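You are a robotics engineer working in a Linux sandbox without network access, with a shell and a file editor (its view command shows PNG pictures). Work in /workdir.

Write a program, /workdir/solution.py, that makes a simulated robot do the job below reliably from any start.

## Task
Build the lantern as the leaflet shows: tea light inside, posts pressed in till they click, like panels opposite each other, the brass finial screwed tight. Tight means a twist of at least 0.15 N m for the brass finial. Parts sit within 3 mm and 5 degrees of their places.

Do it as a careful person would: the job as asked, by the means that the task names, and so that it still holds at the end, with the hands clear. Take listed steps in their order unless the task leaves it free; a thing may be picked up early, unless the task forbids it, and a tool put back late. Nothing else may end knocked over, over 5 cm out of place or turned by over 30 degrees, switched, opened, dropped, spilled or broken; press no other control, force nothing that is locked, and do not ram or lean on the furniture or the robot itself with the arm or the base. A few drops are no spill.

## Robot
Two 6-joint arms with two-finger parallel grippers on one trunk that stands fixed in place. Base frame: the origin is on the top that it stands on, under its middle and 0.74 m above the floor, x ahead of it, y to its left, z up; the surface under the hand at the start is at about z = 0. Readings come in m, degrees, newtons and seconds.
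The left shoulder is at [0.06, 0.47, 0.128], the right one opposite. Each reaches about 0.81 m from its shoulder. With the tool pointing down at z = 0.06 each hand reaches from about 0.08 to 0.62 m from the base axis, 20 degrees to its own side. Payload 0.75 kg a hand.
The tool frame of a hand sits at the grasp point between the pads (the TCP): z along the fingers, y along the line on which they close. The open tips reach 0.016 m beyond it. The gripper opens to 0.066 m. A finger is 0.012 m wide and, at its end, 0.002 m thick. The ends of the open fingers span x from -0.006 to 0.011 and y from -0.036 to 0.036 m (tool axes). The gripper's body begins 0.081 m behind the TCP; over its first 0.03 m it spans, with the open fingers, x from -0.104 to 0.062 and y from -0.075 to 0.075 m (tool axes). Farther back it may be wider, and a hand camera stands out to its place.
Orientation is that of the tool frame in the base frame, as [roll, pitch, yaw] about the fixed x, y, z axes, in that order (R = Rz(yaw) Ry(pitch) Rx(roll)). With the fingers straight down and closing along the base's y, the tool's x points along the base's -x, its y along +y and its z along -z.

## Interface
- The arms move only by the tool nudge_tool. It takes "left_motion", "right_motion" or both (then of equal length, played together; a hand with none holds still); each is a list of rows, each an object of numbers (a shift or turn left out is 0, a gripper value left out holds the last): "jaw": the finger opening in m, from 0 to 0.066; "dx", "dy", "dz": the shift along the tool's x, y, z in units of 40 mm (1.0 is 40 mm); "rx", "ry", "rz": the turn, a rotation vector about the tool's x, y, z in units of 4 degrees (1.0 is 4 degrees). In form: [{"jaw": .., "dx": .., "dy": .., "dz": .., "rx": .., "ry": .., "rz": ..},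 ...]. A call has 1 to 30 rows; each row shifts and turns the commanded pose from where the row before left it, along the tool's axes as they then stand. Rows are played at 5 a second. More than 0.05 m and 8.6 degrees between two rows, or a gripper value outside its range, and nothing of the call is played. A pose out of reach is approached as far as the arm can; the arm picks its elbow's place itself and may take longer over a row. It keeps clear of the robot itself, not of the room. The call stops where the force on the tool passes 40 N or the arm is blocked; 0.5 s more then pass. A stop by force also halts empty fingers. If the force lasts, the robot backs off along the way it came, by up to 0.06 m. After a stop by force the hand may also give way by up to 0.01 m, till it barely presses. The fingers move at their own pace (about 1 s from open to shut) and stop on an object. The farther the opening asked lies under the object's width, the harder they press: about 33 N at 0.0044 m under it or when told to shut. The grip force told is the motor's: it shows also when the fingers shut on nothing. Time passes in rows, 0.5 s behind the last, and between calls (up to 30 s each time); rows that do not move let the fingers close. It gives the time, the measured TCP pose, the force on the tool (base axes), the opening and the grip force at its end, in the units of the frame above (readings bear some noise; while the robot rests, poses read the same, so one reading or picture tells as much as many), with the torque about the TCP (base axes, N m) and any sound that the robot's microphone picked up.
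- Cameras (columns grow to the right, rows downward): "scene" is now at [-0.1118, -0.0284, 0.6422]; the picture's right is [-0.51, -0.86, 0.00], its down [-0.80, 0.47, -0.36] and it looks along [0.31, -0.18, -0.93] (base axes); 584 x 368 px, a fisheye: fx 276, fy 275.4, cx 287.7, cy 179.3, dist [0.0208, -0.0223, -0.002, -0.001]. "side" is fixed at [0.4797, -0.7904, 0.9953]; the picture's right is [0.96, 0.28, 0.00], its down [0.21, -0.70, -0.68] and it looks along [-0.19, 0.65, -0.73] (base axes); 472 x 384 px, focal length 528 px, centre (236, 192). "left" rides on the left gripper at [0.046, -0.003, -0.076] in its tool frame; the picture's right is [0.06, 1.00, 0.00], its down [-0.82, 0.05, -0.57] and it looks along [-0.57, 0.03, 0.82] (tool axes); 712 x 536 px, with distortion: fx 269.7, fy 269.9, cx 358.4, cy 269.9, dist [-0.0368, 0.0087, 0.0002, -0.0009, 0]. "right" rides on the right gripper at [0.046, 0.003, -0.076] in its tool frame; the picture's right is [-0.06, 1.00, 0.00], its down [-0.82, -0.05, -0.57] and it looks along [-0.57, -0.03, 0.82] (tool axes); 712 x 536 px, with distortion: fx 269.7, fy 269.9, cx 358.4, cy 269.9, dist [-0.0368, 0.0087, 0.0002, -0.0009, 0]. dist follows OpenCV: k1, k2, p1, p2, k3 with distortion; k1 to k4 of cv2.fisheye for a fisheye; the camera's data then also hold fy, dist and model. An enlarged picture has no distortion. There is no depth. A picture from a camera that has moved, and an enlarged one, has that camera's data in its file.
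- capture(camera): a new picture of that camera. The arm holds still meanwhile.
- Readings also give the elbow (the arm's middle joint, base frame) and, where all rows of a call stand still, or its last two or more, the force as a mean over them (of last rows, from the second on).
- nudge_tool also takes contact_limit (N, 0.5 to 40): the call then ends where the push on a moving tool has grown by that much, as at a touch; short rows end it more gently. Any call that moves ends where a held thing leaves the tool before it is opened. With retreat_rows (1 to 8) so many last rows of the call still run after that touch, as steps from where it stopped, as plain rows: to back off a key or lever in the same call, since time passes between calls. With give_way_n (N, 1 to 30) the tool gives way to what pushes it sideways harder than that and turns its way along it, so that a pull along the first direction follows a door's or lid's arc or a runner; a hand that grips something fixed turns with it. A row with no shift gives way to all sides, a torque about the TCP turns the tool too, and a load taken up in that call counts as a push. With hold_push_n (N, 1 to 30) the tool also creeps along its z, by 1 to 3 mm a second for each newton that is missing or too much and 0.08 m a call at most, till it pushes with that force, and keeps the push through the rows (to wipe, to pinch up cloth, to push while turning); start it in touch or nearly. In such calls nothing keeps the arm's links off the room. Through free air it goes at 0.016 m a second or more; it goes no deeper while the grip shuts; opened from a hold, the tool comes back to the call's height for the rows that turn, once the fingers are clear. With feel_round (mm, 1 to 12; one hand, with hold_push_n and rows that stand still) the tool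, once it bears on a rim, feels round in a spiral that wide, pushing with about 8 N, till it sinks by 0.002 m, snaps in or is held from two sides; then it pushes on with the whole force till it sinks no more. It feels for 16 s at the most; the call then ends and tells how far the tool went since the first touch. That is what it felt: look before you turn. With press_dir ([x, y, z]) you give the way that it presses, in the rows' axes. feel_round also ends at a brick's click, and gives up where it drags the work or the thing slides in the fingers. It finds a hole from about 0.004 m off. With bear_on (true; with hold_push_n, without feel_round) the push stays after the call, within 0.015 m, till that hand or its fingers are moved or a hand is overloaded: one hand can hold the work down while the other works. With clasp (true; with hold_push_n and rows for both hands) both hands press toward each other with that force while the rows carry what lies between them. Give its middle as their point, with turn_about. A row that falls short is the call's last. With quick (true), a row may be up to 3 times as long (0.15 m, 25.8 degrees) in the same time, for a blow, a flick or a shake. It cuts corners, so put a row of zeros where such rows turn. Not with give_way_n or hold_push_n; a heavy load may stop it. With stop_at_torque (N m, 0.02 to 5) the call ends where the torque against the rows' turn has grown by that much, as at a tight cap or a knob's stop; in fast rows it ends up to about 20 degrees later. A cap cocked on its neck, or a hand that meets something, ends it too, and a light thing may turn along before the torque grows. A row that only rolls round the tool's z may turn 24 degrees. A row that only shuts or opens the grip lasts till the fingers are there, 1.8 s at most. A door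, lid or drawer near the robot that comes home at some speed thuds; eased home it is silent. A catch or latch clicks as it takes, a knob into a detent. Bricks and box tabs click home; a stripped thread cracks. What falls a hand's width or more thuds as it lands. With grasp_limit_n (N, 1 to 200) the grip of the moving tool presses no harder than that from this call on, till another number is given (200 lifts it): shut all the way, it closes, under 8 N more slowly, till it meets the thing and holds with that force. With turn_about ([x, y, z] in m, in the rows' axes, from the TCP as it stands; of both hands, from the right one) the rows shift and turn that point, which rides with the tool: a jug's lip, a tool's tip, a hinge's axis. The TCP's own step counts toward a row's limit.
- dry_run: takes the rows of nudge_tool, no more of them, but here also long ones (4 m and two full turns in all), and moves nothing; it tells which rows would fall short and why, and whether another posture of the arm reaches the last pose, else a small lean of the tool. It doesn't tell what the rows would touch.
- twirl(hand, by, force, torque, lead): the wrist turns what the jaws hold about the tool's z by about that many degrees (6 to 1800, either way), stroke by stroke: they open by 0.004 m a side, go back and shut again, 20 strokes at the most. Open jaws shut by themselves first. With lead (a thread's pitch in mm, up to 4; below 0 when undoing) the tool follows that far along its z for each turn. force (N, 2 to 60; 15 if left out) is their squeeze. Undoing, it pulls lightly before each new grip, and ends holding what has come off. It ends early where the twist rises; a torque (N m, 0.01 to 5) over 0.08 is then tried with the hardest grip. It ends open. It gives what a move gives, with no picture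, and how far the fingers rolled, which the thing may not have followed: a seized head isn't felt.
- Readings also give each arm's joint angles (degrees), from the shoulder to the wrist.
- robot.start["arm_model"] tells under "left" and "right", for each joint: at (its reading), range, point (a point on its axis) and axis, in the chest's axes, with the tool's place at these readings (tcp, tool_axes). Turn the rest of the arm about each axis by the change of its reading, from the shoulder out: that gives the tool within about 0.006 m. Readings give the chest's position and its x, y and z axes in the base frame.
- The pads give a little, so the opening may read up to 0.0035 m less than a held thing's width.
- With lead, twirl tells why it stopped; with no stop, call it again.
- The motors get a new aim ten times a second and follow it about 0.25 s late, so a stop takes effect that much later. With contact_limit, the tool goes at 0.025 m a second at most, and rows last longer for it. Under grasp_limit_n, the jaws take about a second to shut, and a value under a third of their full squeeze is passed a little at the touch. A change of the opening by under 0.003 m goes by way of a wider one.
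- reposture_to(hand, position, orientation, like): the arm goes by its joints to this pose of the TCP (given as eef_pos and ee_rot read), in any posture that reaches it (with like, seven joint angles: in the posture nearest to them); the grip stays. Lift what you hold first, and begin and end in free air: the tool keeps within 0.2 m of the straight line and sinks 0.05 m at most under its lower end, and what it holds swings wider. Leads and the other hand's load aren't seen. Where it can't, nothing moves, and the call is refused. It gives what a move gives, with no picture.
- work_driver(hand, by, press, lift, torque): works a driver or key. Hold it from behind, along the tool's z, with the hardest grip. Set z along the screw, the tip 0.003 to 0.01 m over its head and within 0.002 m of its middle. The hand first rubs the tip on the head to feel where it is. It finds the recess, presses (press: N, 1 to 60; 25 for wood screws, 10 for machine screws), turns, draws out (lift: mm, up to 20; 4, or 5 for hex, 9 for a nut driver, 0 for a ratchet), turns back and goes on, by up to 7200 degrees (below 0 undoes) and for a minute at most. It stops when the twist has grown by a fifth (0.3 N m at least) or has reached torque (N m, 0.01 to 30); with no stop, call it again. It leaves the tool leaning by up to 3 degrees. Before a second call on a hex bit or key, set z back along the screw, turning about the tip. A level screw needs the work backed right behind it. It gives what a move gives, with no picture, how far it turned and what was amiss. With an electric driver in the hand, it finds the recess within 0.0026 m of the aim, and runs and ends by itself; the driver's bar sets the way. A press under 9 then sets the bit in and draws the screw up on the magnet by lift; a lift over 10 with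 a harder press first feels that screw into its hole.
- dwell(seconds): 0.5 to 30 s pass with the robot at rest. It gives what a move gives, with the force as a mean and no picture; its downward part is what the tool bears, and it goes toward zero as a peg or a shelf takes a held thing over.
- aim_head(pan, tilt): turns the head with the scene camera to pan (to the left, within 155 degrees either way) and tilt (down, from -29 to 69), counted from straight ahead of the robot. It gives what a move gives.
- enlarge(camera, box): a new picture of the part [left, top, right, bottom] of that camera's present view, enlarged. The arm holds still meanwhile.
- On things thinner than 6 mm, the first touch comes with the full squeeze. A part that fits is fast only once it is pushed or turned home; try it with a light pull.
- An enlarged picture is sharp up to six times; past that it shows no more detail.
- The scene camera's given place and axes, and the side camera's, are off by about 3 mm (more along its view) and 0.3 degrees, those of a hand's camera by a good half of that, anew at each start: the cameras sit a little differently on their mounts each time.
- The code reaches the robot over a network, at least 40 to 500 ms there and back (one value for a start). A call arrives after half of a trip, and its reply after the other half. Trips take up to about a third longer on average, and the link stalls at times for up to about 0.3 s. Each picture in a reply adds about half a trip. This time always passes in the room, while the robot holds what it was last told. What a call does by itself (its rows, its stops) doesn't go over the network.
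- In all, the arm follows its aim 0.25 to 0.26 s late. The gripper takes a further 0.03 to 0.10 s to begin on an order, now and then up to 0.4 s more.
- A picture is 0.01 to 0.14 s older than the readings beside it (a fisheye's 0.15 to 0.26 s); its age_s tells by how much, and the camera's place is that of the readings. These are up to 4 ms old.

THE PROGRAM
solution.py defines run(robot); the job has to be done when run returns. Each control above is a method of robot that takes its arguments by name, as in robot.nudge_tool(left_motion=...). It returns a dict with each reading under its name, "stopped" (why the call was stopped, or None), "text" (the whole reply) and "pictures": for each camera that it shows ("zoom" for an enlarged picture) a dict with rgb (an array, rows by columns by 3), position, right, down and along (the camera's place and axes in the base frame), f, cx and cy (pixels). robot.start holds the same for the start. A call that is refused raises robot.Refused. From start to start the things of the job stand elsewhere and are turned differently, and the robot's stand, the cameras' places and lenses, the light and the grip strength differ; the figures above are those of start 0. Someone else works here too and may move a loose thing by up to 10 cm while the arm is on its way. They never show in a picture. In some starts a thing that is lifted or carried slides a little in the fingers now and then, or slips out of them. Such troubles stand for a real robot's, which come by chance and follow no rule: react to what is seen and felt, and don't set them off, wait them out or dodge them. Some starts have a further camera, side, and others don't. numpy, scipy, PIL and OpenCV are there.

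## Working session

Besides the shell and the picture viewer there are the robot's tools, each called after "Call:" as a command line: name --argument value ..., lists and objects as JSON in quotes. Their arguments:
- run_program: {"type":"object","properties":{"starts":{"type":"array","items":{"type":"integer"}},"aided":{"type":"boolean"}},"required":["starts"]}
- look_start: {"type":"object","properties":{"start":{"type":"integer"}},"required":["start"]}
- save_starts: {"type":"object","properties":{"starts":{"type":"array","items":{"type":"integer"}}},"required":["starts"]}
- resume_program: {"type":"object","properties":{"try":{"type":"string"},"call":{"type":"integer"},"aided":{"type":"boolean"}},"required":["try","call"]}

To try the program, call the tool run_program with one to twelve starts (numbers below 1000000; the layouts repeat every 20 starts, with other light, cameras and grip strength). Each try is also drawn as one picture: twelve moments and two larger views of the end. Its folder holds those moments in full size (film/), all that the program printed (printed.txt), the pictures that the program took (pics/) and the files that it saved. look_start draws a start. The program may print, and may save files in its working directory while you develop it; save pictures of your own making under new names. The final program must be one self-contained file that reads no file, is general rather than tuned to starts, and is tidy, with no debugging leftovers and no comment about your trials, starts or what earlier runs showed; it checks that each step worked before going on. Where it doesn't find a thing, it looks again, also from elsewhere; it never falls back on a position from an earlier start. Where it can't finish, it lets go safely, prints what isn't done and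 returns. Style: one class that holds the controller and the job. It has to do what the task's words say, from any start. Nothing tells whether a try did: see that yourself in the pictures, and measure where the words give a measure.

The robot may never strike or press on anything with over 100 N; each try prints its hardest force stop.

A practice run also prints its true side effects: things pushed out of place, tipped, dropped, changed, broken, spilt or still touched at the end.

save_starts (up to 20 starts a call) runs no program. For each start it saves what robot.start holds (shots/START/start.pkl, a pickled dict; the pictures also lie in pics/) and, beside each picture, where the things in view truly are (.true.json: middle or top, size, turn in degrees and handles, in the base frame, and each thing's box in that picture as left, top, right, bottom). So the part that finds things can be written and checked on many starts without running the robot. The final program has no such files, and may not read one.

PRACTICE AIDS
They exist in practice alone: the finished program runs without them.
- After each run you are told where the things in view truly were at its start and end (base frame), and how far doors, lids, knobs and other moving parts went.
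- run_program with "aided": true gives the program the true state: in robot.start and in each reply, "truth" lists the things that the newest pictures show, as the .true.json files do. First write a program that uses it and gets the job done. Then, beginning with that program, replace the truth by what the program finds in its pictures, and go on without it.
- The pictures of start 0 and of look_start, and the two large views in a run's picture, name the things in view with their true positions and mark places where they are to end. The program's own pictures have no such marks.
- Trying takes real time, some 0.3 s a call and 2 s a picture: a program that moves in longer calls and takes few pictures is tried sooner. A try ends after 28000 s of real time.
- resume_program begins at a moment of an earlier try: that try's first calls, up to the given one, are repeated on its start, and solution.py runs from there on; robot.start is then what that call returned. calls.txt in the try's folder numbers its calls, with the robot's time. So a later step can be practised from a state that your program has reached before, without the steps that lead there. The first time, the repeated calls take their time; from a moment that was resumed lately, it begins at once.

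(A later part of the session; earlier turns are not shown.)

```bash
cd /workdir; sed -n '140,186p' runs/043_start918/calls.txt | tr '\n' ';'; ls runs/043_start918/pics | grep png | tr '\n' ' '; sed -n '1223,1735p' solution.py
```

```text
140 252.1 s enlarge;141 252.3 s enlarge;142 252.8 s enlarge;143 257.4 s nudge_tool;144 257.5 s enlarge;145 259.3 s nudge_tool;146 261.2 s nudge_tool;147 262.4 s nudge_tool;148 264.5 s nudge_tool;149 267.3 s nudge_tool;150 267.4 s enlarge;151 267.6 s enlarge;152 267.9 s enlarge;153 270.5 s nudge_tool;154 272.3 s nudge_tool;155 274.2 s nudge_tool;156 276.0 s nudge_tool;157 277.4 s nudge_tool;158 278.8 s nudge_tool;159 278.9 s enlarge;160 279.1 s enlarge;161 279.4 s enlarge;162 281.8 s nudge_tool;163 283.2 s nudge_tool;164 284.7 s nudge_tool;165 286.1 s nudge_tool;166 288.0 s nudge_tool;167 289.0 s nudge_tool;168 290.0 s nudge_tool;169 290.9 s nudge_tool;170 291.9 s nudge_tool;171 294.1 s nudge_tool;172 294.2 s enlarge;173 294.4 s enlarge;174 299.9 s nudge_tool;175 300.1 s enlarge;176 307.2 s nudge_tool;177 308.2 s nudge_tool;178 308.4 s enlarge;179 308.5 s enlarge;180 316.5 s nudge_tool;181 317.7 s nudge_tool;182 317.8 s enlarge;183 319.6 s enlarge;184 326.6 s nudge_tool;185 327.6 s nudge_tool;186 334.9 s nudge_tool;000_left.png 000_right.png 000_scene.png 000_side.png 005_scene.png 006_zoom.png 007_zoom.png 008_zoom.png 009_zoom.png 012_zoom.png 014_zoom.png 017_zoom.png 022_zoom.png 024_zoom.png 027_zoom.png 032_zoom.png 040_zoom.png 041_zoom.png 052_zoom.png 053_zoom.png 054_zoom.png 058_zoom.png 067_zoom.png 068_zoom.png 069_zoom.png 081_zoom.png 082_zoom.png 083_zoom.png 089_zoom.png 096_zoom.png 097_zoom.png 098_zoom.png 113_zoom.png 114_zoom.png 115_zoom.png 117_zoom.png 126_zoom.png 127_zoom.png 128_zoom.png 140_zoom.png 141_zoom.png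 142_zoom.png 147_zoom.png 154_zoom.png 155_zoom.png 156_zoom.png 167_zoom.png 168_zoom.png 169_zoom.png 172_zoom.png 178_zoom.png 179_zoom.png 180_zoom.png 188_zoom.png 189_zoom.png 190_zoom.png 202_zoom.png 203_zoom.png 205_zoom.png 209_zoom.png 210_zoom.png 213_zoom.png 214_zoom.png 220_zoom.png 221_zoom.png 225_zoom.png 226_zoom.png 228_zoom.png 229_zoom.png 234_zoom.png 242_zoom.png 243_zoom.png 252_zoom.png 253_zoom.png 254_zoom.png 256_zoom.png 263_zoom.png 264_zoom.png 272_zoom.png 273_zoom.png 274_zoom.png 276_zoom.png 283_zoom.png 284_zoom.png 290_zoom.png 291_zoom.png 292_zoom.png 294_zoom.png 300_zoom.png 301_zoom.png 309_zoom.png 310_zoom.png 311_zoom.png 313_zoom.png 319_zoom.png 320_zoom.png 328_zoom.png 329_zoom.png 330_zoom.png 332_zoom.png 338_zoom.png 339_zoom.png 346_zoom.png 347_zoom.png 348_zoom.png 350_zoom.png 358_zoom.png 359_zoom.png 367_zoom.png 368_zoom.png 369_zoom.png     def opening_for(self, name):
        return min(self.parts[name].shape.width + 0.016, WIDEST)

    def grips(self, name, frame):
        """The tool's poses in the frame of a part that has this pose, in groups of like ones, the best group first."""
        form = self.parts[name].shape
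        if lean_of(frame) > LYING:
            height = form.grips[0][1] * MM
            waist = carry(frame, UP * np.clip(height, 0.010, 0.05))
            waist[2] = max(waist[2], floor_at(waist) + 0.0125)
            bearing = np.arctan2(frame[1, 2], frame[0, 2]) / DEG
            return [[inverse(frame) @ grasp(bearing + flip, tilt, waist)]
                    for flip, tilt in ((180, 52), (0, -42), (180, 40), (0, 0), (180, 0), (0, 25), (180, 25),
                                       (0, -25), (180, -25), (180, -12), (0, 35), (180, -35))]
        groups = []
        for tilt, height in form.grips:
            tips = 0.007 * np.cos(tilt * DEG) + max(0.007 * np.sin(tilt * DEG), -0.005 * np.sin(tilt * DEG))
            groups.append([grasp(yaw, tilt, UP * (height * MM + tips)) for yaw in np.arange(0, 360, 360 / form.turns)])
        return groups

    def strain(self, hand, tool, back, lift, skin, solids, limit=np.inf):
        """How awkward it is to have the tool here, to draw it back and to raise it; endless if over the limit."""
        joints = self.joints(hand, inverse(self.stand) @ tool)
        if not reachable(joints):
            return np.inf
        poses = [tool] + [tool @ pose(UP * -share * back) for share in (0.2, 0.55, 1)]
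        poses += [raised(tool, height) for height in np.linspace(0, lift, int(lift / 0.03) + 2)[1:]]
        error = inverse(self.warp(hand, self.links(hand, joints)[:7]))
        postures = np.array([self.joints(hand, error @ each) for each in poses])
        _, _, elbow, roll, pitch, twist = postures.T / DEG
        loads = (45 - elbow.min()) / 25, (24 - elbow.min()) / 3, abs(roll).max() / 70, (35 - pitch.min()) / 15
        effort = (np.maximum(loads, 0) ** 2).sum() + (abs(twist).max() / 170) ** 4
        if effort > limit or not reachable(postures):
            return np.inf
        room = []
        for joints, each in zip(postures, poses):
            room.append(self.clearance(hand, joints, each, skin, solids))
            if room[-1] < 0:
                return np.inf
        effort += 2 * max(0, 1 - min(room[1:]) / 0.008)
        return effort if effort < limit else np.inf

    def easiest(self, hand, name, tools, back, lift, solids, limit=np.inf):
        """The least strain of these poses of the tool at a part, and which of them has it."""
        skin, best = self.hand_skin(self.opening_for(name)), None
        for index, tool in enumerate(tools):
            strain = self.strain(hand, tool, back, lift, skin, solids, best[0] if best else limit)
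            best = best if strain == np.inf else (strain, index)
        return best

    def plan(self, name, start, goals, rise, solids, groups=None, limit=np.inf):
        """The hand and grip that suit both taking a part at one pose and setting it down at one of some others."""
        best, form = None, self.parts[name].shape
        for rank, grips in enumerate(groups or self.grips(name, start)):
            if distances(carry(grips[0], PALM_SKIN), form.solids).min() < 0.005:
                continue
            for hand in HANDS:
                option = (name, hand, rank)
                extra = 0.15 * rank + self.setbacks[option]
                spare = (best.strain if best else limit) - extra
                take = self.easiest(hand, name, [start @ grip for grip in grips], BACK, form.lift, solids, spare)
                put = take and self.easiest(hand, name, [goal @ grips[take[1]] for goal in goals], AWAY, rise, solids,
                                            spare - take[0])
                if put:
                    best = SimpleNamespace(name=name, hand=hand, grip=grips[take[1]], start=start, goal=goals[put[1]],
                                           strain=take[0] + put[0] + extra, option=option,
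                                           detour=False, turned=None, screwed=False)
        return best

    def site(self, name):
        """The solids that will stand about when a part's turn comes, and the pose of its seat."""
        kinds = [kind for kind, _ in self.steps]
        turn, base = kinds.index(self.parts[name].kind), self.parts["base"].pose
        gone = [other for other, part in self.parts.items() if part.kind in kinds[:turn] and part.seat is None]
        built = [solid for kind, seat in self.steps[:turn] for solid in placed(SHAPES[kind].solids, base @ seat)]
        return self.fixtures() + self.part_solids([name, *gone]) + built, base @ self.steps[turn][1]

    def plan_fitting(self, name, start, limit=np.inf):
        """A plan that ends with the part in its seat."""
        part, (solids, seat) = self.parts[name], self.site(name)
        rise = part.shape.rims[0] + HOVER
        if lean_of(start) > LYING and part.kind != "post":
            return None
        if part.kind != "finial":
            return self.plan(name, start, turned(seat, part.shape.turns), rise, solids, limit=limit)
        # The wrist screws it on, so it is held along its axis; that leans a little if the arm is too short otherwise.
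        for lean, most in ((0, 3), (1.5, 3), (3, 4), (4.5, limit)):
            axes = [unit(np.cross(seat[:3, 3] - carry(self.stand, arm.shoulder), UP)) for arm in self.arms.values()]
            goals = [goal for axis in axes for goal in turned(moved(seat, np.r_[0, 0, 0, axis * lean * DEG]), 6)]
            plan = self.plan(name, start, goals, rise, solids, self.grips(name, start)[:1], most)
            if plan:
                return plan
        return None

    def free_spots(self, name, solids):
        """Level places with room around them that both arms reach, the best first."""
        spots = np.array([(x, y, 0) for x in np.arange(-0.2, 0.17, 0.02) for y in np.arange(-0.26, 0.27, 0.02)])
        spots[:, 2] = floor_at(spots)
        size = np.linalg.norm(self.parts[name].shape.corners - self.parts[name].shape.middle, axis=1).max()
        low, high = [distances(spots + UP * height, solids[2:]).min(1) for height in (0.008, 0.1)]
        shoulders = carry(self.stand, [arm.shoulder for arm in self.arms.values()])
        reach = np.linalg.norm(spots - shoulders[:, None], axis=2).max(0)
        level = abs(distances(spots, [BOARD_SIDES])[:, 0]) > size + 0.004
        merit = np.minimum(low - size, 0.04) + np.minimum(high, 0.1) - 0.4 * np.maximum(reach, 0.55)
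        merit[~level | (low < size + 0.012)] = -np.inf
        chosen = []
        while len(chosen) < 6 and merit.max() > -np.inf:
            chosen.append(spots[merit.argmax()])
            merit[np.linalg.norm(spots - chosen[-1], axis=1) < 0.06] = -np.inf
        return chosen

    def plan_detour(self, name, start, solids, again=True):
        """A plan that sets the part down somewhere from where it is easier to go on: upright, if it lies."""
        part, lean = self.parts[name], lean_of(start)
        leans = [0] if lean < LYING else [lean] if part.kind == "post" else [max(0, lean - 94), *[lean] * again]
        spots = self.free_spots(name, solids + self.site(name)[0][2:])
        for lean, spot in [(lean, spot) for lean in leans for spot in spots]:
            goals = [resting(part.shape, spot, yaw, lean) for yaw in range(0, 360, 30)]
            for _ in range(1 if lean < LYING else 6):
                plan = self.plan(name, start, goals, HOVER, solids)
                if not plan:
                    break
                after = plan.goal if lean > LYING else resting(part.shape, spot, yaw_of(plan.goal), 0)
                if self.plan_fitting(name, after, 4):
                    return plan
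                if lean > LYING and again and self.plan_detour(name, after, solids, False):
                    return plan
                goals = [goal for goal in goals if abs(gap(goal, plan.goal)).max() > 0.6]
        return None

    # ------------------------------------------------------------------------ taking and setting down

    def holding(self, hand):
        width = self.parts[self.arms[hand].held].shape.width
        return max(width - 0.004, 0.0006) < self.readings[hand + "_width"] < width + 0.004

    def take(self, plan):
        hand, name = plan.hand, plan.name
        part, arm, self.plan_in_hand = self.parts[name], self.arms[hand], plan
        self.make_room(hand)
        self.travel(hand, part.pose @ plan.grip @ pose(UP * -BACK), self.opening_for(name))
        self.confirm(name, hand)
        plan.start, tool = part.pose, part.pose @ plan.grip
        if lean_of(part.pose) < 4:
            tool = pose(carry(tool, PAD), (0, 0, yaw_of(part.pose))) @ pose(-carry(plan.grip, PAD)) @ plan.grip
        self.glide(hand, tool @ pose(UP * -0.012))
        self.approach(hand, tool, tool[:3, 2] * -0.008, slack=1.5 * MM)
        if np.linalg.norm(gap(tool, self.tool(hand))[:3] * [0.7, 0.7, 1]) > 0.004:
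            self.reckon_aim(hand)
            self.draw_back(hand)
            raise Mishap(f"the hand doesn't get to the {name}")
        self.set_jaw(hand, 0)
        arm.held, part.hold = name, pose(carry(inverse(self.tool(hand)), tool[:3, 3]) * [1, 0, 1]) @ inverse(plan.grip)
        if not self.holding(hand):
            raise Mishap(f"the fingers missed the {name}")
        self.glide(hand, raised(self.tool(hand), part.shape.lift), 0.006)

    def confirm(self, name, hand):
        """Measures a part again from close by, and finds it anew if it is gone."""
        part, tool = self.parts[name], self.tool(hand)
        known, middle = part.pose, carry(part.pose, part.shape.corners.mean(0))
        views = [self.look(hand, middle, 420)]
        spread = doubt((1, 1, 0.3), (1, 1, 1.5)) if part.shape.lift > 0.03 else doubt((3, 3, 0.5), (1, 1, 5))
        seen = self.measure(name, part.pose, spread, views)
        if not seen.there:
            views.append(self.look("scene", middle, 110))
            seen = self.measure(name, part.pose, spread, views)
        part.pose = seen.pose
        if not seen.there:
            self.find(name)
            part.pose = min(turned(part.pose, part.shape.turns), key=lambda each: np.linalg.norm(gap(known, each)[3:]))
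        shift = gap(known, part.pose)
        if np.linalg.norm(shift[:3]) > 0.005 or np.linalg.norm(shift[3:] * [1, 1, 0.4]) > 7 * DEG:
            self.plan_in_hand = None
            raise Mishap(f"the {name} has moved")
        if not seen.there:
            self.make_room(hand)
            self.travel(hand, tool, self.opening_for(name))

    def move_base(self, frame):
        """Notes where the base is, with all that is fitted to it."""
        for part in self.parts.values():
            if part.seat is not None:
                part.pose = frame @ part.seat

    def measure_hold(self, hand, views):
        """Measures how the held part sits in the fingers, in which it may have slid or swung.

        The first picture is the hand's own, which shows a panel edge-on only.
        """
        name, tool = self.arms[hand].held, self.tool(hand)
        part = self.parts[name]

        def fit_with(guess, size, pictures):
            spread = doubt((size, 1, size), (1.5, 1.5 * size, 1.5), tool, carry(tool, PAD) - guess[:3, 3])
            return self.measure(name, guess, spread, pictures)

        fits, flat = [fit_with(tool @ part.hold, 2, views)], part.shape is PANEL
        if flat or fits[0].match < 0.3:
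            fits += [fit_with(fit_with(tool @ part.hold, size, views[flat:]).pose, 1, views) for size in (4, 8)]
        seen = max(fits, key=lambda each: each.match + 0.015 * (each is fits[0]))
        part.pose, part.hold = seen.pose, inverse(tool) @ seen.pose

    def landmark(self):
        """The part that tells where the seats are: the base, or the roof once that is on."""
        return "base" if self.parts["roof"].seat is None else "roof"

    def measure_lantern(self, views):
        """Measures where the seats are.  If the roof has jumped off its pegs, they are taken to have gone with it."""
        name, base = self.landmark(), self.parts["base"]
        part = self.parts[name]
        guesses = [(part.pose, doubt((size, size, 0.3 if name == "roof" else 0.1), (0.07, 0.07, size)))
                   for size in (1.5, 4)]
        if name == "roof":
            guesses += [(raised(base.home @ part.seat, height), doubt((size, size, 2), (1.5, 1.5, 3)))
< truncated lines 216-244 >
...e[:3, 3]
        views = [self.look(hand, foot, 440), self.look("scene", foot * [0.5, 0.5, 1] + UP * 0.02, 110)]
        self.measure_lantern(views)
        self.measure_hold(hand, views + self.side_views(hand))

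    def seat(self):
        """Where the part whose turn it is belongs."""
        return self.parts["base"].pose @ self.steps[0][1]

    def height(self, hand, goal):
        return (self.tool(hand) @ self.parts[self.arms[hand].held].hold - goal)[2, 3]

    def lower(self, hand, goal, start, end, pace, gain=0):
        """Takes the held part straight from one height over a pose to another, and tells how far it falls short."""
        grip = inverse(self.parts[self.arms[hand].held].hold)
        heights = np.linspace(start, end, int(abs(end - start) / pace) + 2)
        self.follow(hand, [self.posture_for(hand, raised(goal, height) @ grip) for height in heights], gain=gain)
        return self.height(hand, goal) - end

    def let_go(self, hand, opening=None):
        name = self.arms[hand].held
        self.parts[name].pose = self.tool(hand) @ self.parts[name].hold
        self.bear_down(hand)
        self.set_jaw(hand, opening or self.opening_for(name))
        self.draw_back(hand)

    def draw_back(self, hand):
        self.arms[hand].held = None
        tool, skin, solids = self.tool(hand), self.hand_skin(self.readings[hand + "_width"]), self.obstacles(hand)
        back = AWAY
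        for farther in (0.035, 0.05):
            end = tool @ pose(UP * -farther)
            joints = self.posture_for(hand, end)
            if not reachable(joints) or self.clearance(hand, joints, end, skin, solids) < 0.001:
                break
            back = farther
        self.glide(hand, tool @ pose(UP * -back), 0.008)

    def set_down(self, plan):
        """Puts the held part on a free place, and finds how it has come to rest."""
        hand, goal, part = plan.hand, plan.goal, self.parts[plan.name]
        self.travel(hand, raised(goal, part.shape.lift) @ inverse(part.hold))
        self.measure_hold(hand, [self.look(hand, goal[:3, 3], 440), self.look("scene", goal[:3, 3], 110)])
        self.approach(hand, raised(goal, part.shape.lift - 0.01) @ inverse(part.hold), UP * 0.006, part.hold[:3, 3])
        self.lower(hand, goal, part.shape.lift - 0.012, -0.001, 0.003)
        self.let_go(hand)
        self.plan_in_hand = None
        views = [self.look(hand, goal[:3, 3], 480), self.look("scene", goal[:3, 3], 110)]
        seen = self.measure(plan.name, goal, doubt((2, 2, 1), (1, 1, 3)), views)
        if seen.there and lean_of(goal) < 4:
            part.pose = seen.pose
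        else:
            self.find(plan.name, views)

    def shift(self, name):
        """Sets out to move a part to where it is easier to go on, if there is such a place."""
        plan = self.plan_detour(name, self.parts[name].pose, self.fixtures() + self.part_solids([name]))
        if plan:
            plan.detour = True
            self.take(plan)
        return plan is not None

    # ------------------------------------------------------------------------ fitting

    def astray(self, hand, goal):
        return np.linalg.norm((self.tool(hand) @ self.parts[self.arms[hand].held].hold - goal)[:2, 3])

    def foot_heights(self, hand):
        """How high the corners of the held part's foot are above its seat."""
        part = self.parts[self.arms[hand].held]
        foot = part.shape.corners[part.shape.corners[:, 2] == 0]
        return carry(self.tool(hand) @ part.hold, foot)[:, 2] - self.seat()[2, 3]

    def lift_off(self, hand):
        """Raises the held part straight up, clear of all that it may have caught on."""
        rise = self.parts[self.arms[hand].held].shape.rims[0] + HOVER - self.foot_heights(hand).min()
        self.glide(hand, raised(self.tool(hand), max(0.003, rise)), 0.005, gain=0.3)

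    def pass_rim(self, hand, goal, rim, probe):
        """Lowers the held part a little past a rim on its way to a pose, and tells whether it got by.

        A finial that has got by mustn't be raised again, for its thread would take the roof along; so it is looked at
        if it seems caught.  A panel is looked at if it doesn't, for it just swings in the fingers when it catches.
        """
        part = self.parts[self.arms[hand].held]
        tool = raised(goal, rim) @ inverse(part.hold)
        for _ in range(4):
            arrived = self.approach(hand, tool, UP * 0.006, part.hold[:3, 3], 0.3, 1.0 * MM, tries=1)
            early = self.height(hand, goal) < rim - probe / 2
            if arrived or early:
                break
        if self.astray(hand, goal) > 0.003 and not (early and part.kind == "finial"):
            return False
        short = self.lower(hand, goal, rim - probe / 2 if early else rim + 0.0005, rim - probe, 0.0018)
        if part.shape is (PANEL if short < probe / 2 else SHAPES["finial"]):
            self.inspect(hand)
            short = self.foot_heights(hand).max() - (rim - probe) - 0.001 * (part.shape is PANEL)
        return short < probe / 2

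    def tap_in(self, hand, turn):
        """Takes the held part down past each rim, aiming a little elsewhere each time till it finds the way."""
        part = self.parts[self.arms[hand].held]
        rims, probes = part.shape.rims, part.shape.probes
        self.travel(hand, raised(self.seat() @ turn, rims[0] + HOVER) @ inverse(part.hold))
        for attempt in range(10):
            self.inspect(hand)
            stray = attempt / 2 * MM * np.multiply(part.shape.stray, (np.cos(2.4 * attempt), np.sin(2.4 * attempt)))
            aim = turn @ pose((*stray, 0))
            if all(self.pass_rim(hand, self.seat() @ aim, rim, probe) for rim, probe in zip(rims, probes)):
                if part.kind != "finial":
                    self.slide_down(hand, self.seat() @ aim, rims[-1] - probes[-1])
                return
            self.lift_off(hand)
        raise Mishap(f"the {part.kind} doesn't go in")

    def slide_down(self, hand, goal, height):
        """Lowers the held part to a pose stage by stage, and makes up after each for what the arm has strayed."""
        heights = [*np.linspace(height, 0.008, int(height / 0.02) + 1), -0.001]
        for start, end in zip(heights, heights[1:]):
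            short = self.lower(hand, goal, start, end, 0.004, 0.5 * (end > 0))
            if short > 0.008 or self.astray(hand, goal) > 0.004:
                raise Mishap(f"the {self.arms[hand].held} jams")

    def leanings(self, hand, tool_for, leans):
        """The diagonals toward which the held part can lean over its seat, each with its lean, the best first.

        Fitting it may push the base a little that way, which had best be back to where the base came from.
        """
        name, drift = self.arms[hand].held, self.parts["base"].pose[:3, 3] / MM
        skin, solids = self.hand_skin(self.readings[hand + "_width"]), self.fixtures() + self.part_solids([name])
        options = [(strain - lean + way @ drift / 4, way, lean) for way in np.c_[CORNERS, np.zeros(4)] for lean in leans
                   for strain in [self.strain(hand, tool_for(way, lean), 0.004, 0.022, skin, solids)]]
        return [option[1:] for option in sorted(options, key=lambda option: option[0]) if option[0] < np.inf]

    def tip_on(self, hand, turn):
        """Leans the held step so far that the stud, bearing on the top of its hole, brings the hole's bottom
        right over the square stem; then takes it down and levels it."""
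        step = self.parts[self.arms[hand].held]
        stud, stem = np.array(step.shape.rims) / MM

        def tool_for(way, lean, offset=0, height=stud):
            foot = np.r_[way[:2] * offset, height] * MM
            return self.seat() @ pose(foot, np.cross(UP, way) * lean) @ turn @ inverse(step.hold)

        def move(way, *stations):
            self.follow(hand, [self.posture_for(hand, tool_for(way, *station)) for station in stations], gain=0)
            foot = (inverse(self.seat()) @ self.tool(hand) @ step.hold)[:3, 3] / MM
            return way[:2] * foot[:2], foot[2]

        for way, lean in self.leanings(hand, tool_for, (6.5, 5))[:4]:
            self.travel(hand, tool_for(way, lean, 0, stud + 10))
            self.inspect(hand)
            for stray in np.array([(-0.3, -0.3), (0.7, -0.9), (-0.9, 0.7), (-1.2, -1.2)]):
                self.approach(hand, tool_for(way, lean, stray, stud + 0.5), UP * 0.006, step.hold[:3, 3], 0.3, 1.0 * MM)
                offset, height = move(way, *[(lean, stray, stud - depth) for depth in (0, 1.5, 3, 4.5)])
                if height < stud - 2.5:
                    break
            else:
                move(way, (lean, 0, stud + 4), (lean, 0, stud + 10))
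                continue
            for push in (1.6, 2.6, 0.8, 3.4):
                move(way, *[(lean, push * share, stem + rise)
                            for share, rise in ((0.3, 5), (0.7, 3.5), (1, 2.5), (1, 2))])
                offset, height = move(way, *[(lean, push, stem - depth) for depth in (0, 1.5, 3, 4.5, 5)])
                if height < stem - 2.3:
                    offset = np.clip(offset - 0.4, -1.5, 1.5)
                    move(way, *[(lean * share, offset, stem - 6 + 2 * share) for share in (0.7, 0.4, 0.15, 0)])
                    move(way, *[(0, offset, height) for height in np.linspace(stem - 7, -1, int(stem / 3))])
                    return
            move(way, *[(lean, 0, height) for height in np.linspace(stem + 2, stud + 10, 7)])
        raise Mishap(f"the {step.kind} doesn't go on")

    def slip_in(self, hand, turn):
        """Leans the held part so that one corner of its foot dips into the socket, draws that corner into the
        socket's own and stands the part up.  A post is then pressed till it clicks."""
        part = self.parts[self.arms[hand].held]
        (rim,), (foot, socket, span) = part.shape.rims, part.shape.foot

        def tool_for(way, lean, inset=3, height=-3):
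            corner = np.r_[way[:2] * (socket - inset), height] * MM + UP * rim
            leaning = pose(corner, np.cross(UP, way) * lean) @ pose(way * -foot * MM)
            return self.seat() @ leaning @ turn @ inverse(part.hold)

        def move(way, *stations):
            self.follow(hand, [self.posture_for(hand, tool_for(way, *station)) for station in stations], gain=0)
            leaning = inverse(self.seat()) @ self.tool(hand) @ part.hold @ inverse(turn)
            corner = (carry(leaning, way * foot * MM) - UP * rim) / MM
            return socket - way[:2] * corner[:2], corner[2]

        def dive(way, lean, sink):
            """Where the corner is once it has gone down the socket's corner; None if it hasn't."""
            dip, aim = span * np.tan(lean * DEG), np.full(2, -1.5)
            self.approach(hand, tool_for(way, lean, 3, 1), UP * 0.006, part.hold[:3, 3], 0.2, 1.5 * MM)
            _, height = move(way, *[(lean, 3, height) for height in np.linspace(0, -dip - 2, 4)])
            rest = min(-dip, height + 1)
            for _ in range(4 if height < -0.3 * dip else 0):
                move(way, *[(lean, 3 + (aim - 3) * share, rest - sink) for share in (0.3, 0.7, 1, 1)])
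                inset, height = move(way, *[(lean, aim, rest - depth) for depth in (2, 3.5, 5, 6)])
                if height < rest - 2:
                    return np.clip(inset, -1, 1.5)
                if height > -0.6 * dip or (inset.mean() < -2.4 and height > -dip):
                    break
                aim = aim - np.clip(inset + 1.2, 0.5, 2.5)
            return None

        def stand_up(way, lean, inset):
            stations = [(lean * share, inset - 0.6 * share, -8 + 3 * share) for share in (0.8, 0.6, 0.4, 0.2, 0.05, 0)]
            return move(way, *stations)[1] < -4.7

        for way, lean in self.leanings(hand, tool_for, part.shape.leans)[:3]:
            self.travel(hand, tool_for(way, lean, 3, 9))
            for sink in (1.0, 1.8):
                self.inspect(hand)
                clicks, inset = self.clicks, dive(way, lean, sink)
                if inset is not None and stand_up(way, lean, inset):
                    move(way, (0, inset, -9.5), (0, inset, -10.5))
                    if part.kind == "post":
                        self.press_post(hand, clicks)
                    return
                move(way, (lean, 2, 0), (lean, 3, 4), (lean, 3, 9))
        raise Mishap(f"the {part.kind} doesn't go into its socket")

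    def press_post(self, hand, clicks):
        for force in (4, 7, 10, 14, 18, 24):
            if self.clicks > clicks or self.height(hand, self.seat()) < -0.005:
                break
            self.bear_down(hand, (force - 1.5, force), 1, self.parts[self.arms[hand].held].hold[:3, 3])

    def press_corner(self, corner):
        """Presses briefly on the roof over a post with the shut fingers.

        The shoulder alone makes the stroke, so that the fingers don't push sideways.
        """
        roof, skin, solids = self.parts["roof"], self.hand_skin(0), self.fixtures() + self.part_solids()
        options = [(strain + tilt / 10 + 0.5 * self.parked(hand), hand, grip)
                   for hand in HANDS for tilt in (0, 10, 25) for yaw in range(0, 360, 90)
                   for grip in [grasp(yaw, tilt, np.r_[np.multiply(corner, 45), 18.1 + 0.1 * tilt] * MM)]
                   for strain in [self.strain(hand, roof.pose @ grip, 0.01, 0.02, skin, solids)]]
        strain, hand, grip = min(options, key=lambda option: option[0])
        if strain == np.inf:
            return
        self.make_room(hand)
        self.empty_jaw(hand, 0)
        self.travel(hand, raised(roof.pose @ grip, 0.014))
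        self.measure_lantern([self.look(hand, roof.pose[:3, 3], 560)])
        if self.roof_off():
            return
        arm, tool = self.arms[hand], raised(roof.pose @ grip, 0.0036)
        self.approach(hand, tool, UP * 0.006, slack=2 * MM)
        lever = np.linalg.norm((tool[:3, 3] - carry(self.stand, arm.shoulder))[:2])
        sinks = np.array([2, 4.5, 7, 9.5, 12, 12, 2, -6, -12]) * MM
        self.follow(hand, [arm.planned + np.eye(6)[1] * sink / lever for sink in sinks], gain=0)

    def click_posts(self):
        """Presses on the roof's corners till every post that the later steps loosened has clicked home again.

        A press clicks home only its own post and may jolt any out, so the sounds tell which is likeliest to be loose.
        """
        loose = np.ones(len(CORNERS))
        for _ in range(48):
            self.mend_roof()
            if self.clicks == len(CORNERS):
                return
            loose *= (len(CORNERS) - self.clicks) / loose.sum()
            chosen, self.sounds = loose.argmax(), Counter()
            self.press_corner(CORNERS[chosen])
            loose[chosen] *= 0.01 if self.sounds["snap"] else 0.26
            loose += self.sounds["pop"] * np.interp(np.dot(CORNERS, CORNERS[chosen]), (-2, 0, 2), (0.11, 0.27, 0.35))

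    def empty_jaw(self, hand, opening):
```

```bash
cd /workdir; sed -n '1735,2004p' solution.py
```

```text
    def empty_jaw(self, hand, opening):
        """Sets the fingers' opening, well clear of the lantern."""
        if abs(self.readings[hand + "_width"] - opening) > 0.003:
            self.park(hand)
            self.set_jaw(hand, opening)

    def regrip(self, hand, axis, height):
        """Lets go of the finial, winds the wrist back, and takes it again with the wrist's axis on the stud's.

        The fingertips have to stay well above the steps, or they would drag them round.  After a slip they grip at
        another angle, as the finial holds best by its flats.  If the roof is off its pegs, the hand draws back empty.
        """
        arm = self.arms[hand]

        def level():
            return abs(self.tool(hand)[2, 3] - self.seat()[2, 3] - height) < height - 0.022

        for _ in range(5):
            self.bear_down(hand)
            self.set_jaw(hand, FINIAL_GAP)
            arm.held = None
            tool = moved(self.tool(hand), np.r_[0, 0, 0, np.cross(self.tool(hand)[:3, 2], axis)])
            tool[2, 3] = self.seat()[2, 3] + 0.032
            self.glide(hand, tool, 0.004)
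            wind = 22 * self.setbacks["slips"] - STROKE - arm.planned[5] / DEG
            if abs(wind) > 10:
                self.roll(hand, wind, 23)
            tool = self.tool_at(hand, arm.planned)
            self.measure_lantern([self.look(hand, self.seat()[:3, 3], 560)])
            if self.roof_off():
                self.draw_back(hand)
                return
            tool[:3, 3] = carry(self.seat(), UP * height)
            self.approach(hand, tool, UP * 0.005, np.zeros(3), slack=1.0 * MM)
            self.bear_down(hand)
            if level():
                self.set_jaw(hand, 0)
                arm.held = "finial"
                if level() and self.holding(hand) and self.readings[hand + "_width"] < 0.025:
                    return
        raise Mishap("the finial is not where it was")

    def screw_on(self, plan, angle, **options):
        """Turns the finial on, and gives the twist that the wrist reads then; None if something stopped it."""
        arm = self.arms[plan.hand]
        start = arm.planned[5]
        stopped = self.roll(plan.hand, angle, 8, **options)
        plan.turned += max((arm.planned[5] - start) / DEG, 2)
        return None if stopped else self.readings[plan.hand + "_wrist_torque"][2]

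    def run_down(self, plan):
        """Turns fast while the finial can't have met its seat yet, and tells whether that took the whole stroke."""
        while plan.turned < FREE_RUN and self.stroke_left(plan.hand) > 3:
            self.bear_down(plan.hand, (4,))
            twist = self.screw_on(plan, min(self.stroke_left(plan.hand), 100), stop_at_torque=0.2)
            if twist is None:
                return False
            self.idle_twists.append(twist)
        return self.stroke_left(plan.hand) <= 3

    def tighten(self, plan):
        """Turns on by small steps till the twist is well over what is asked, but not far once the fingers may slip."""
        hand, idle, twists, loaded = plan.hand, np.median(self.idle_twists or [TIGHT]), [0], 0
        while self.twist < 1.5 * TIGHT and loaded < 5 and self.stroke_left(hand) > 0 and self.holding(hand):
            if len(twists) % 8 == 1 and not loaded:
                self.bear_down(hand, (4,))
            twist = self.screw_on(plan, 10 if twists[-1] < 0.03 and self.twist < 0.1 else 4)
            twists.append(0 if twist is None else twist - idle)
            self.twist = max(self.twist, np.mean(twists[-2:]))
            loaded += loaded > 0 or np.mean(twists[-2:]) > 0.1
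        self.setbacks["slips"] += int(loaded == 5)

    def stroke_left(self, hand):
        return STROKE - self.arms[hand].planned[5] / DEG

    def screw(self, plan):
        """Screws the finial down stroke by stroke and tightens it."""
        hand, arm, tool = plan.hand, self.arms[plan.hand], plan.goal @ plan.grip
        plan.turned, self.twist = plan.turned or 0, 0
        while self.twist < 1.4 * TIGHT and self.setbacks["slips"] < 4 and plan.turned < 2 * FREE_RUN:
            if not arm.held:
                self.mend_roof()
                self.make_room(hand)
                self.travel(hand, raised(tool, 0.015), FINIAL_GAP)
            self.regrip(hand, tool[:3, 2], np.interp(plan.turned, (0, FREE_RUN), (0.027, 0.025)))
            if arm.held and not self.run_down(plan):
                self.tighten(plan)
        plan.screwed = True

    # ------------------------------------------------------------------------ the job

    def fetch(self):
        """Takes a part for the next step; if none can be had as things lie, moves it or a neighbour instead."""
        self.keep_track()
        names = [name for name, part in self.parts.items() if part.kind == self.steps[0][0] and part.seat is None]
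        plan = None
        for name in names:
            plan = self.plan_fitting(name, self.parts[name].pose, plan.strain if plan else np.inf) or plan
        if plan:
            plan.turn = inverse(self.seat()) @ plan.goal
            if plan.strain < 4.5 or plan.name not in LOOSE or not self.shift(plan.name):
                self.take(plan)
            return
        others = [name for name in self.loose_parts() if name not in names]
        others.sort(key=lambda name: min(np.linalg.norm(self.parts[name].pose[:2, 3] - frame[:2, 3])
                                         for frame in (self.parts[names[0]].pose, self.seat())))
        self.setbacks["shifts"] += 1
        if self.setbacks["shifts"] > 8 or not any(self.shift(name) for name in names + others[:2]):
            raise Unfinished(f"the {self.steps[0][0]} can't be gripped")

    def spot_over_seat(self, name, hand):
        """The pose of a part in the next seat or caught above it; None if it isn't seen there from elsewhere either."""
        part = self.parts[name]
        part.pose, middle = self.seat(), carry(self.seat(), part.shape.corners.mean(0))
        views = [self.look(hand, middle, 520), self.look("scene", middle, 110)]
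        for again in (False, True):
            views += self.peer(middle) if again else []
            self.measure_lantern(views)
            fits = [self.measure(name, raised(self.seat(), height), doubt((1.5, 1.5, 2), (1.5, 1.5, 3)), views)
                    for height in (0, 0.005, part.shape.rims[-1])]
            seen = max(fits, key=lambda each: each.there + each.match + 0.08 * (each is fits[0]))
            if seen.there and (again or in_place(seen.pose, self.seat())):
                return seen.pose
        return None

    def settle(self, plan):
        """Looks what became of a part that has left the fingers; if it sits in its seat, that step is done."""
        name, (kind, seat) = plan.name, self.steps[0]
        part, base = self.parts[name], self.parts["base"]
        last, frame = part.pose, None if plan.detour else self.spot_over_seat(name, plan.hand)
        part.pose = last if frame is None else frame
        done = frame is not None and in_place(frame, self.seat()) and (kind != "finial" or plan.screwed)
        if done or frame is None or plan.turned is None:
            self.plan_in_hand = None
        if frame is None:
            self.find(name)
        elif done:
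            self.steps.pop(0)
            part.seat, part.pose = seat, base.pose @ seat
            if kind == "post":
                base.shape = joined(base.shape, self.parts.pop(name).shape, seat)
        return done

    def fit_next(self, later):
        """Goes on with the next step, unless only so many later ones are left."""
        if len(self.steps) == later:
            return
        if self.plan_in_hand is None:
            self.mend_roof()
            self.fetch()
        plan, kind = self.plan_in_hand, self.steps[0][0]
        if plan.detour:
            self.set_down(plan)
            return
        if plan.turned is None:
            way = self.slip_in if kind in ("tea light", "post") else self.tip_on if "step" in kind else self.tap_in
            way(plan.hand, plan.turn)
        if kind == "finial":
            self.screw(plan)
        if self.arms[plan.hand].held:
            self.let_go(plan.hand, FINIAL_GAP if plan.screwed else None)
        if not self.settle(plan):
            raise Mishap(f"the {kind} doesn't sit in its place")

    def recover(self):
        """After a mishap: lifts the part that is still held, or looks for the one that has left the fingers."""
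        plan = self.plan_in_hand
        if plan is None:
            return
        hand = plan.hand
        self.setbacks[plan.option] += 1
        if self.arms[hand].held is None and plan.turned is None:
            self.plan_in_hand = None
        elif self.arms[hand].held and self.holding(hand) and plan.turned is None:
            if self.astray(hand, self.seat()) < 0.03:
                self.lift_off(hand)
            else:
                self.glide(hand, raised(self.tool(hand), 0.005))
            if self.setbacks[plan.option] >= 2:
                plan.goal, plan.detour = plan.start, True
        else:
            if self.arms[hand].held:
                self.let_go(hand)
            self.settle(plan)

    def clear_the_way(self, name):
        """Moves a part that would be hard to get at beside the built lantern, while that is still easy."""
        frame = self.parts[name].pose
        if self.plan_in_hand is None and np.hypot(*frame[:2, 3]) < 0.2 and name != self.steps[0][0]:
            if not self.plan_fitting(name, frame, 2.8):
                self.shift(name)
        if self.plan_in_hand:
            self.set_down(self.plan_in_hand)

    def mend_roof(self):
        """If the roof has come off its pegs, fits it again with all that is on it."""
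        if not self.roof_off():
            return
        roof, steps, plan = self.parts["roof"], self.steps, self.plan_in_hand
        done = len(STEPS) - len(steps) + (plan is not None)
        seats = {name: seat for name, seat in STEPS[:done] if seat[2, 3] > roof.seat[2, 3]}
        riders = {name: self.parts.pop(name) for name in seats}
        for name, seat in seats.items():
            roof.shape = joined(roof.shape, SHAPES[name], inverse(roof.seat) @ seat)
        self.steps, self.plan_in_hand, roof.seat = [("roof", roof.seat)] + steps, None, None
        self.move_base(self.parts["base"].home)
        self.count_mishap("the roof keeps coming off its pegs")
        while roof.seat is None:
            self.persist(self.fit_next, len(steps))
        self.plan_in_hand, roof.shape = plan, SHAPES["roof"]
        self.parts.update(riders)
        self.move_base(self.parts["base"].pose)

    def count_mishap(self, what):
        self.setbacks["mishaps"] += 1
        if self.setbacks["mishaps"] > 16:
            raise Unfinished(what)

    def persist(self, action, *arguments):
        """Does something, and again after each mishap."""
        troubled = False
        while True:
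            try:
                if troubled:
                    self.recover()
                return action(*arguments)
            except Mishap as mishap:
                self.count_mishap(str(mishap))
                troubled = True

    def build(self):
        """Does the whole job, and says how it went."""
        try:
            self.persist(self.survey)
            for name in LOOSE:
                self.persist(self.clear_the_way, name)
            while self.steps:
                self.persist(self.fit_next, 0)
            self.persist(self.click_posts)
        except (Unfinished, self.robot.Refused) as trouble:
            print(f"Stopped: {trouble}.")
        finally:
            self.finish()
        undone = [f"fitting the {kind}" for kind, _ in self.steps]
        if self.clicks < len(CORNERS):
            undone.append("clicking every post home")
        if self.twist < TIGHT:
            undone.append("tightening the finial")
        if undone:
            print(f"Not done: {', '.join(undone)}.")
        else:
            print(f"The lantern is built, its posts have clicked, and its finial took {self.twist:.2f} N m.")

    def finish(self):
        """Puts back what is still held and takes both hands clear."""
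        plan = self.plan_in_hand
        for hand in HANDS:
            try:
                if self.arms[hand].held and self.holding(hand) and plan.turned is None:
                    plan.goal = plan.start
                    self.set_down(plan)
                elif self.arms[hand].held:
                    self.let_go(hand)
                self.park(hand)
            except (Unfinished, Mishap, self.robot.Refused) as trouble:
                print(f"The {hand} hand is not parked: {trouble}.")


def run(robot):
    Lantern(robot).build()
```

```bash
cd /workdir; python3 - <<'E'
from PIL import Image, ImageDraw
d='runs/043_start918/pics/'
ns=[172,178,179,180,188,189,190,202,203,205,209,210]
W=400
S=Image.new('RGB',(W*4,W*3))
for i,n in enumerate(ns):
    im=Image.open(f'{d}{n:03d}_zoom.png').convert('RGB'); im.thumbnail((W,W))
    ImageDraw.Draw(im).text((4,4),str(n),fill=(255,255,0))
    S.paste(im,((i%4)*W,(i//4)*W))
S.save('out/s918.png')
E
```

```text
(no output)
```

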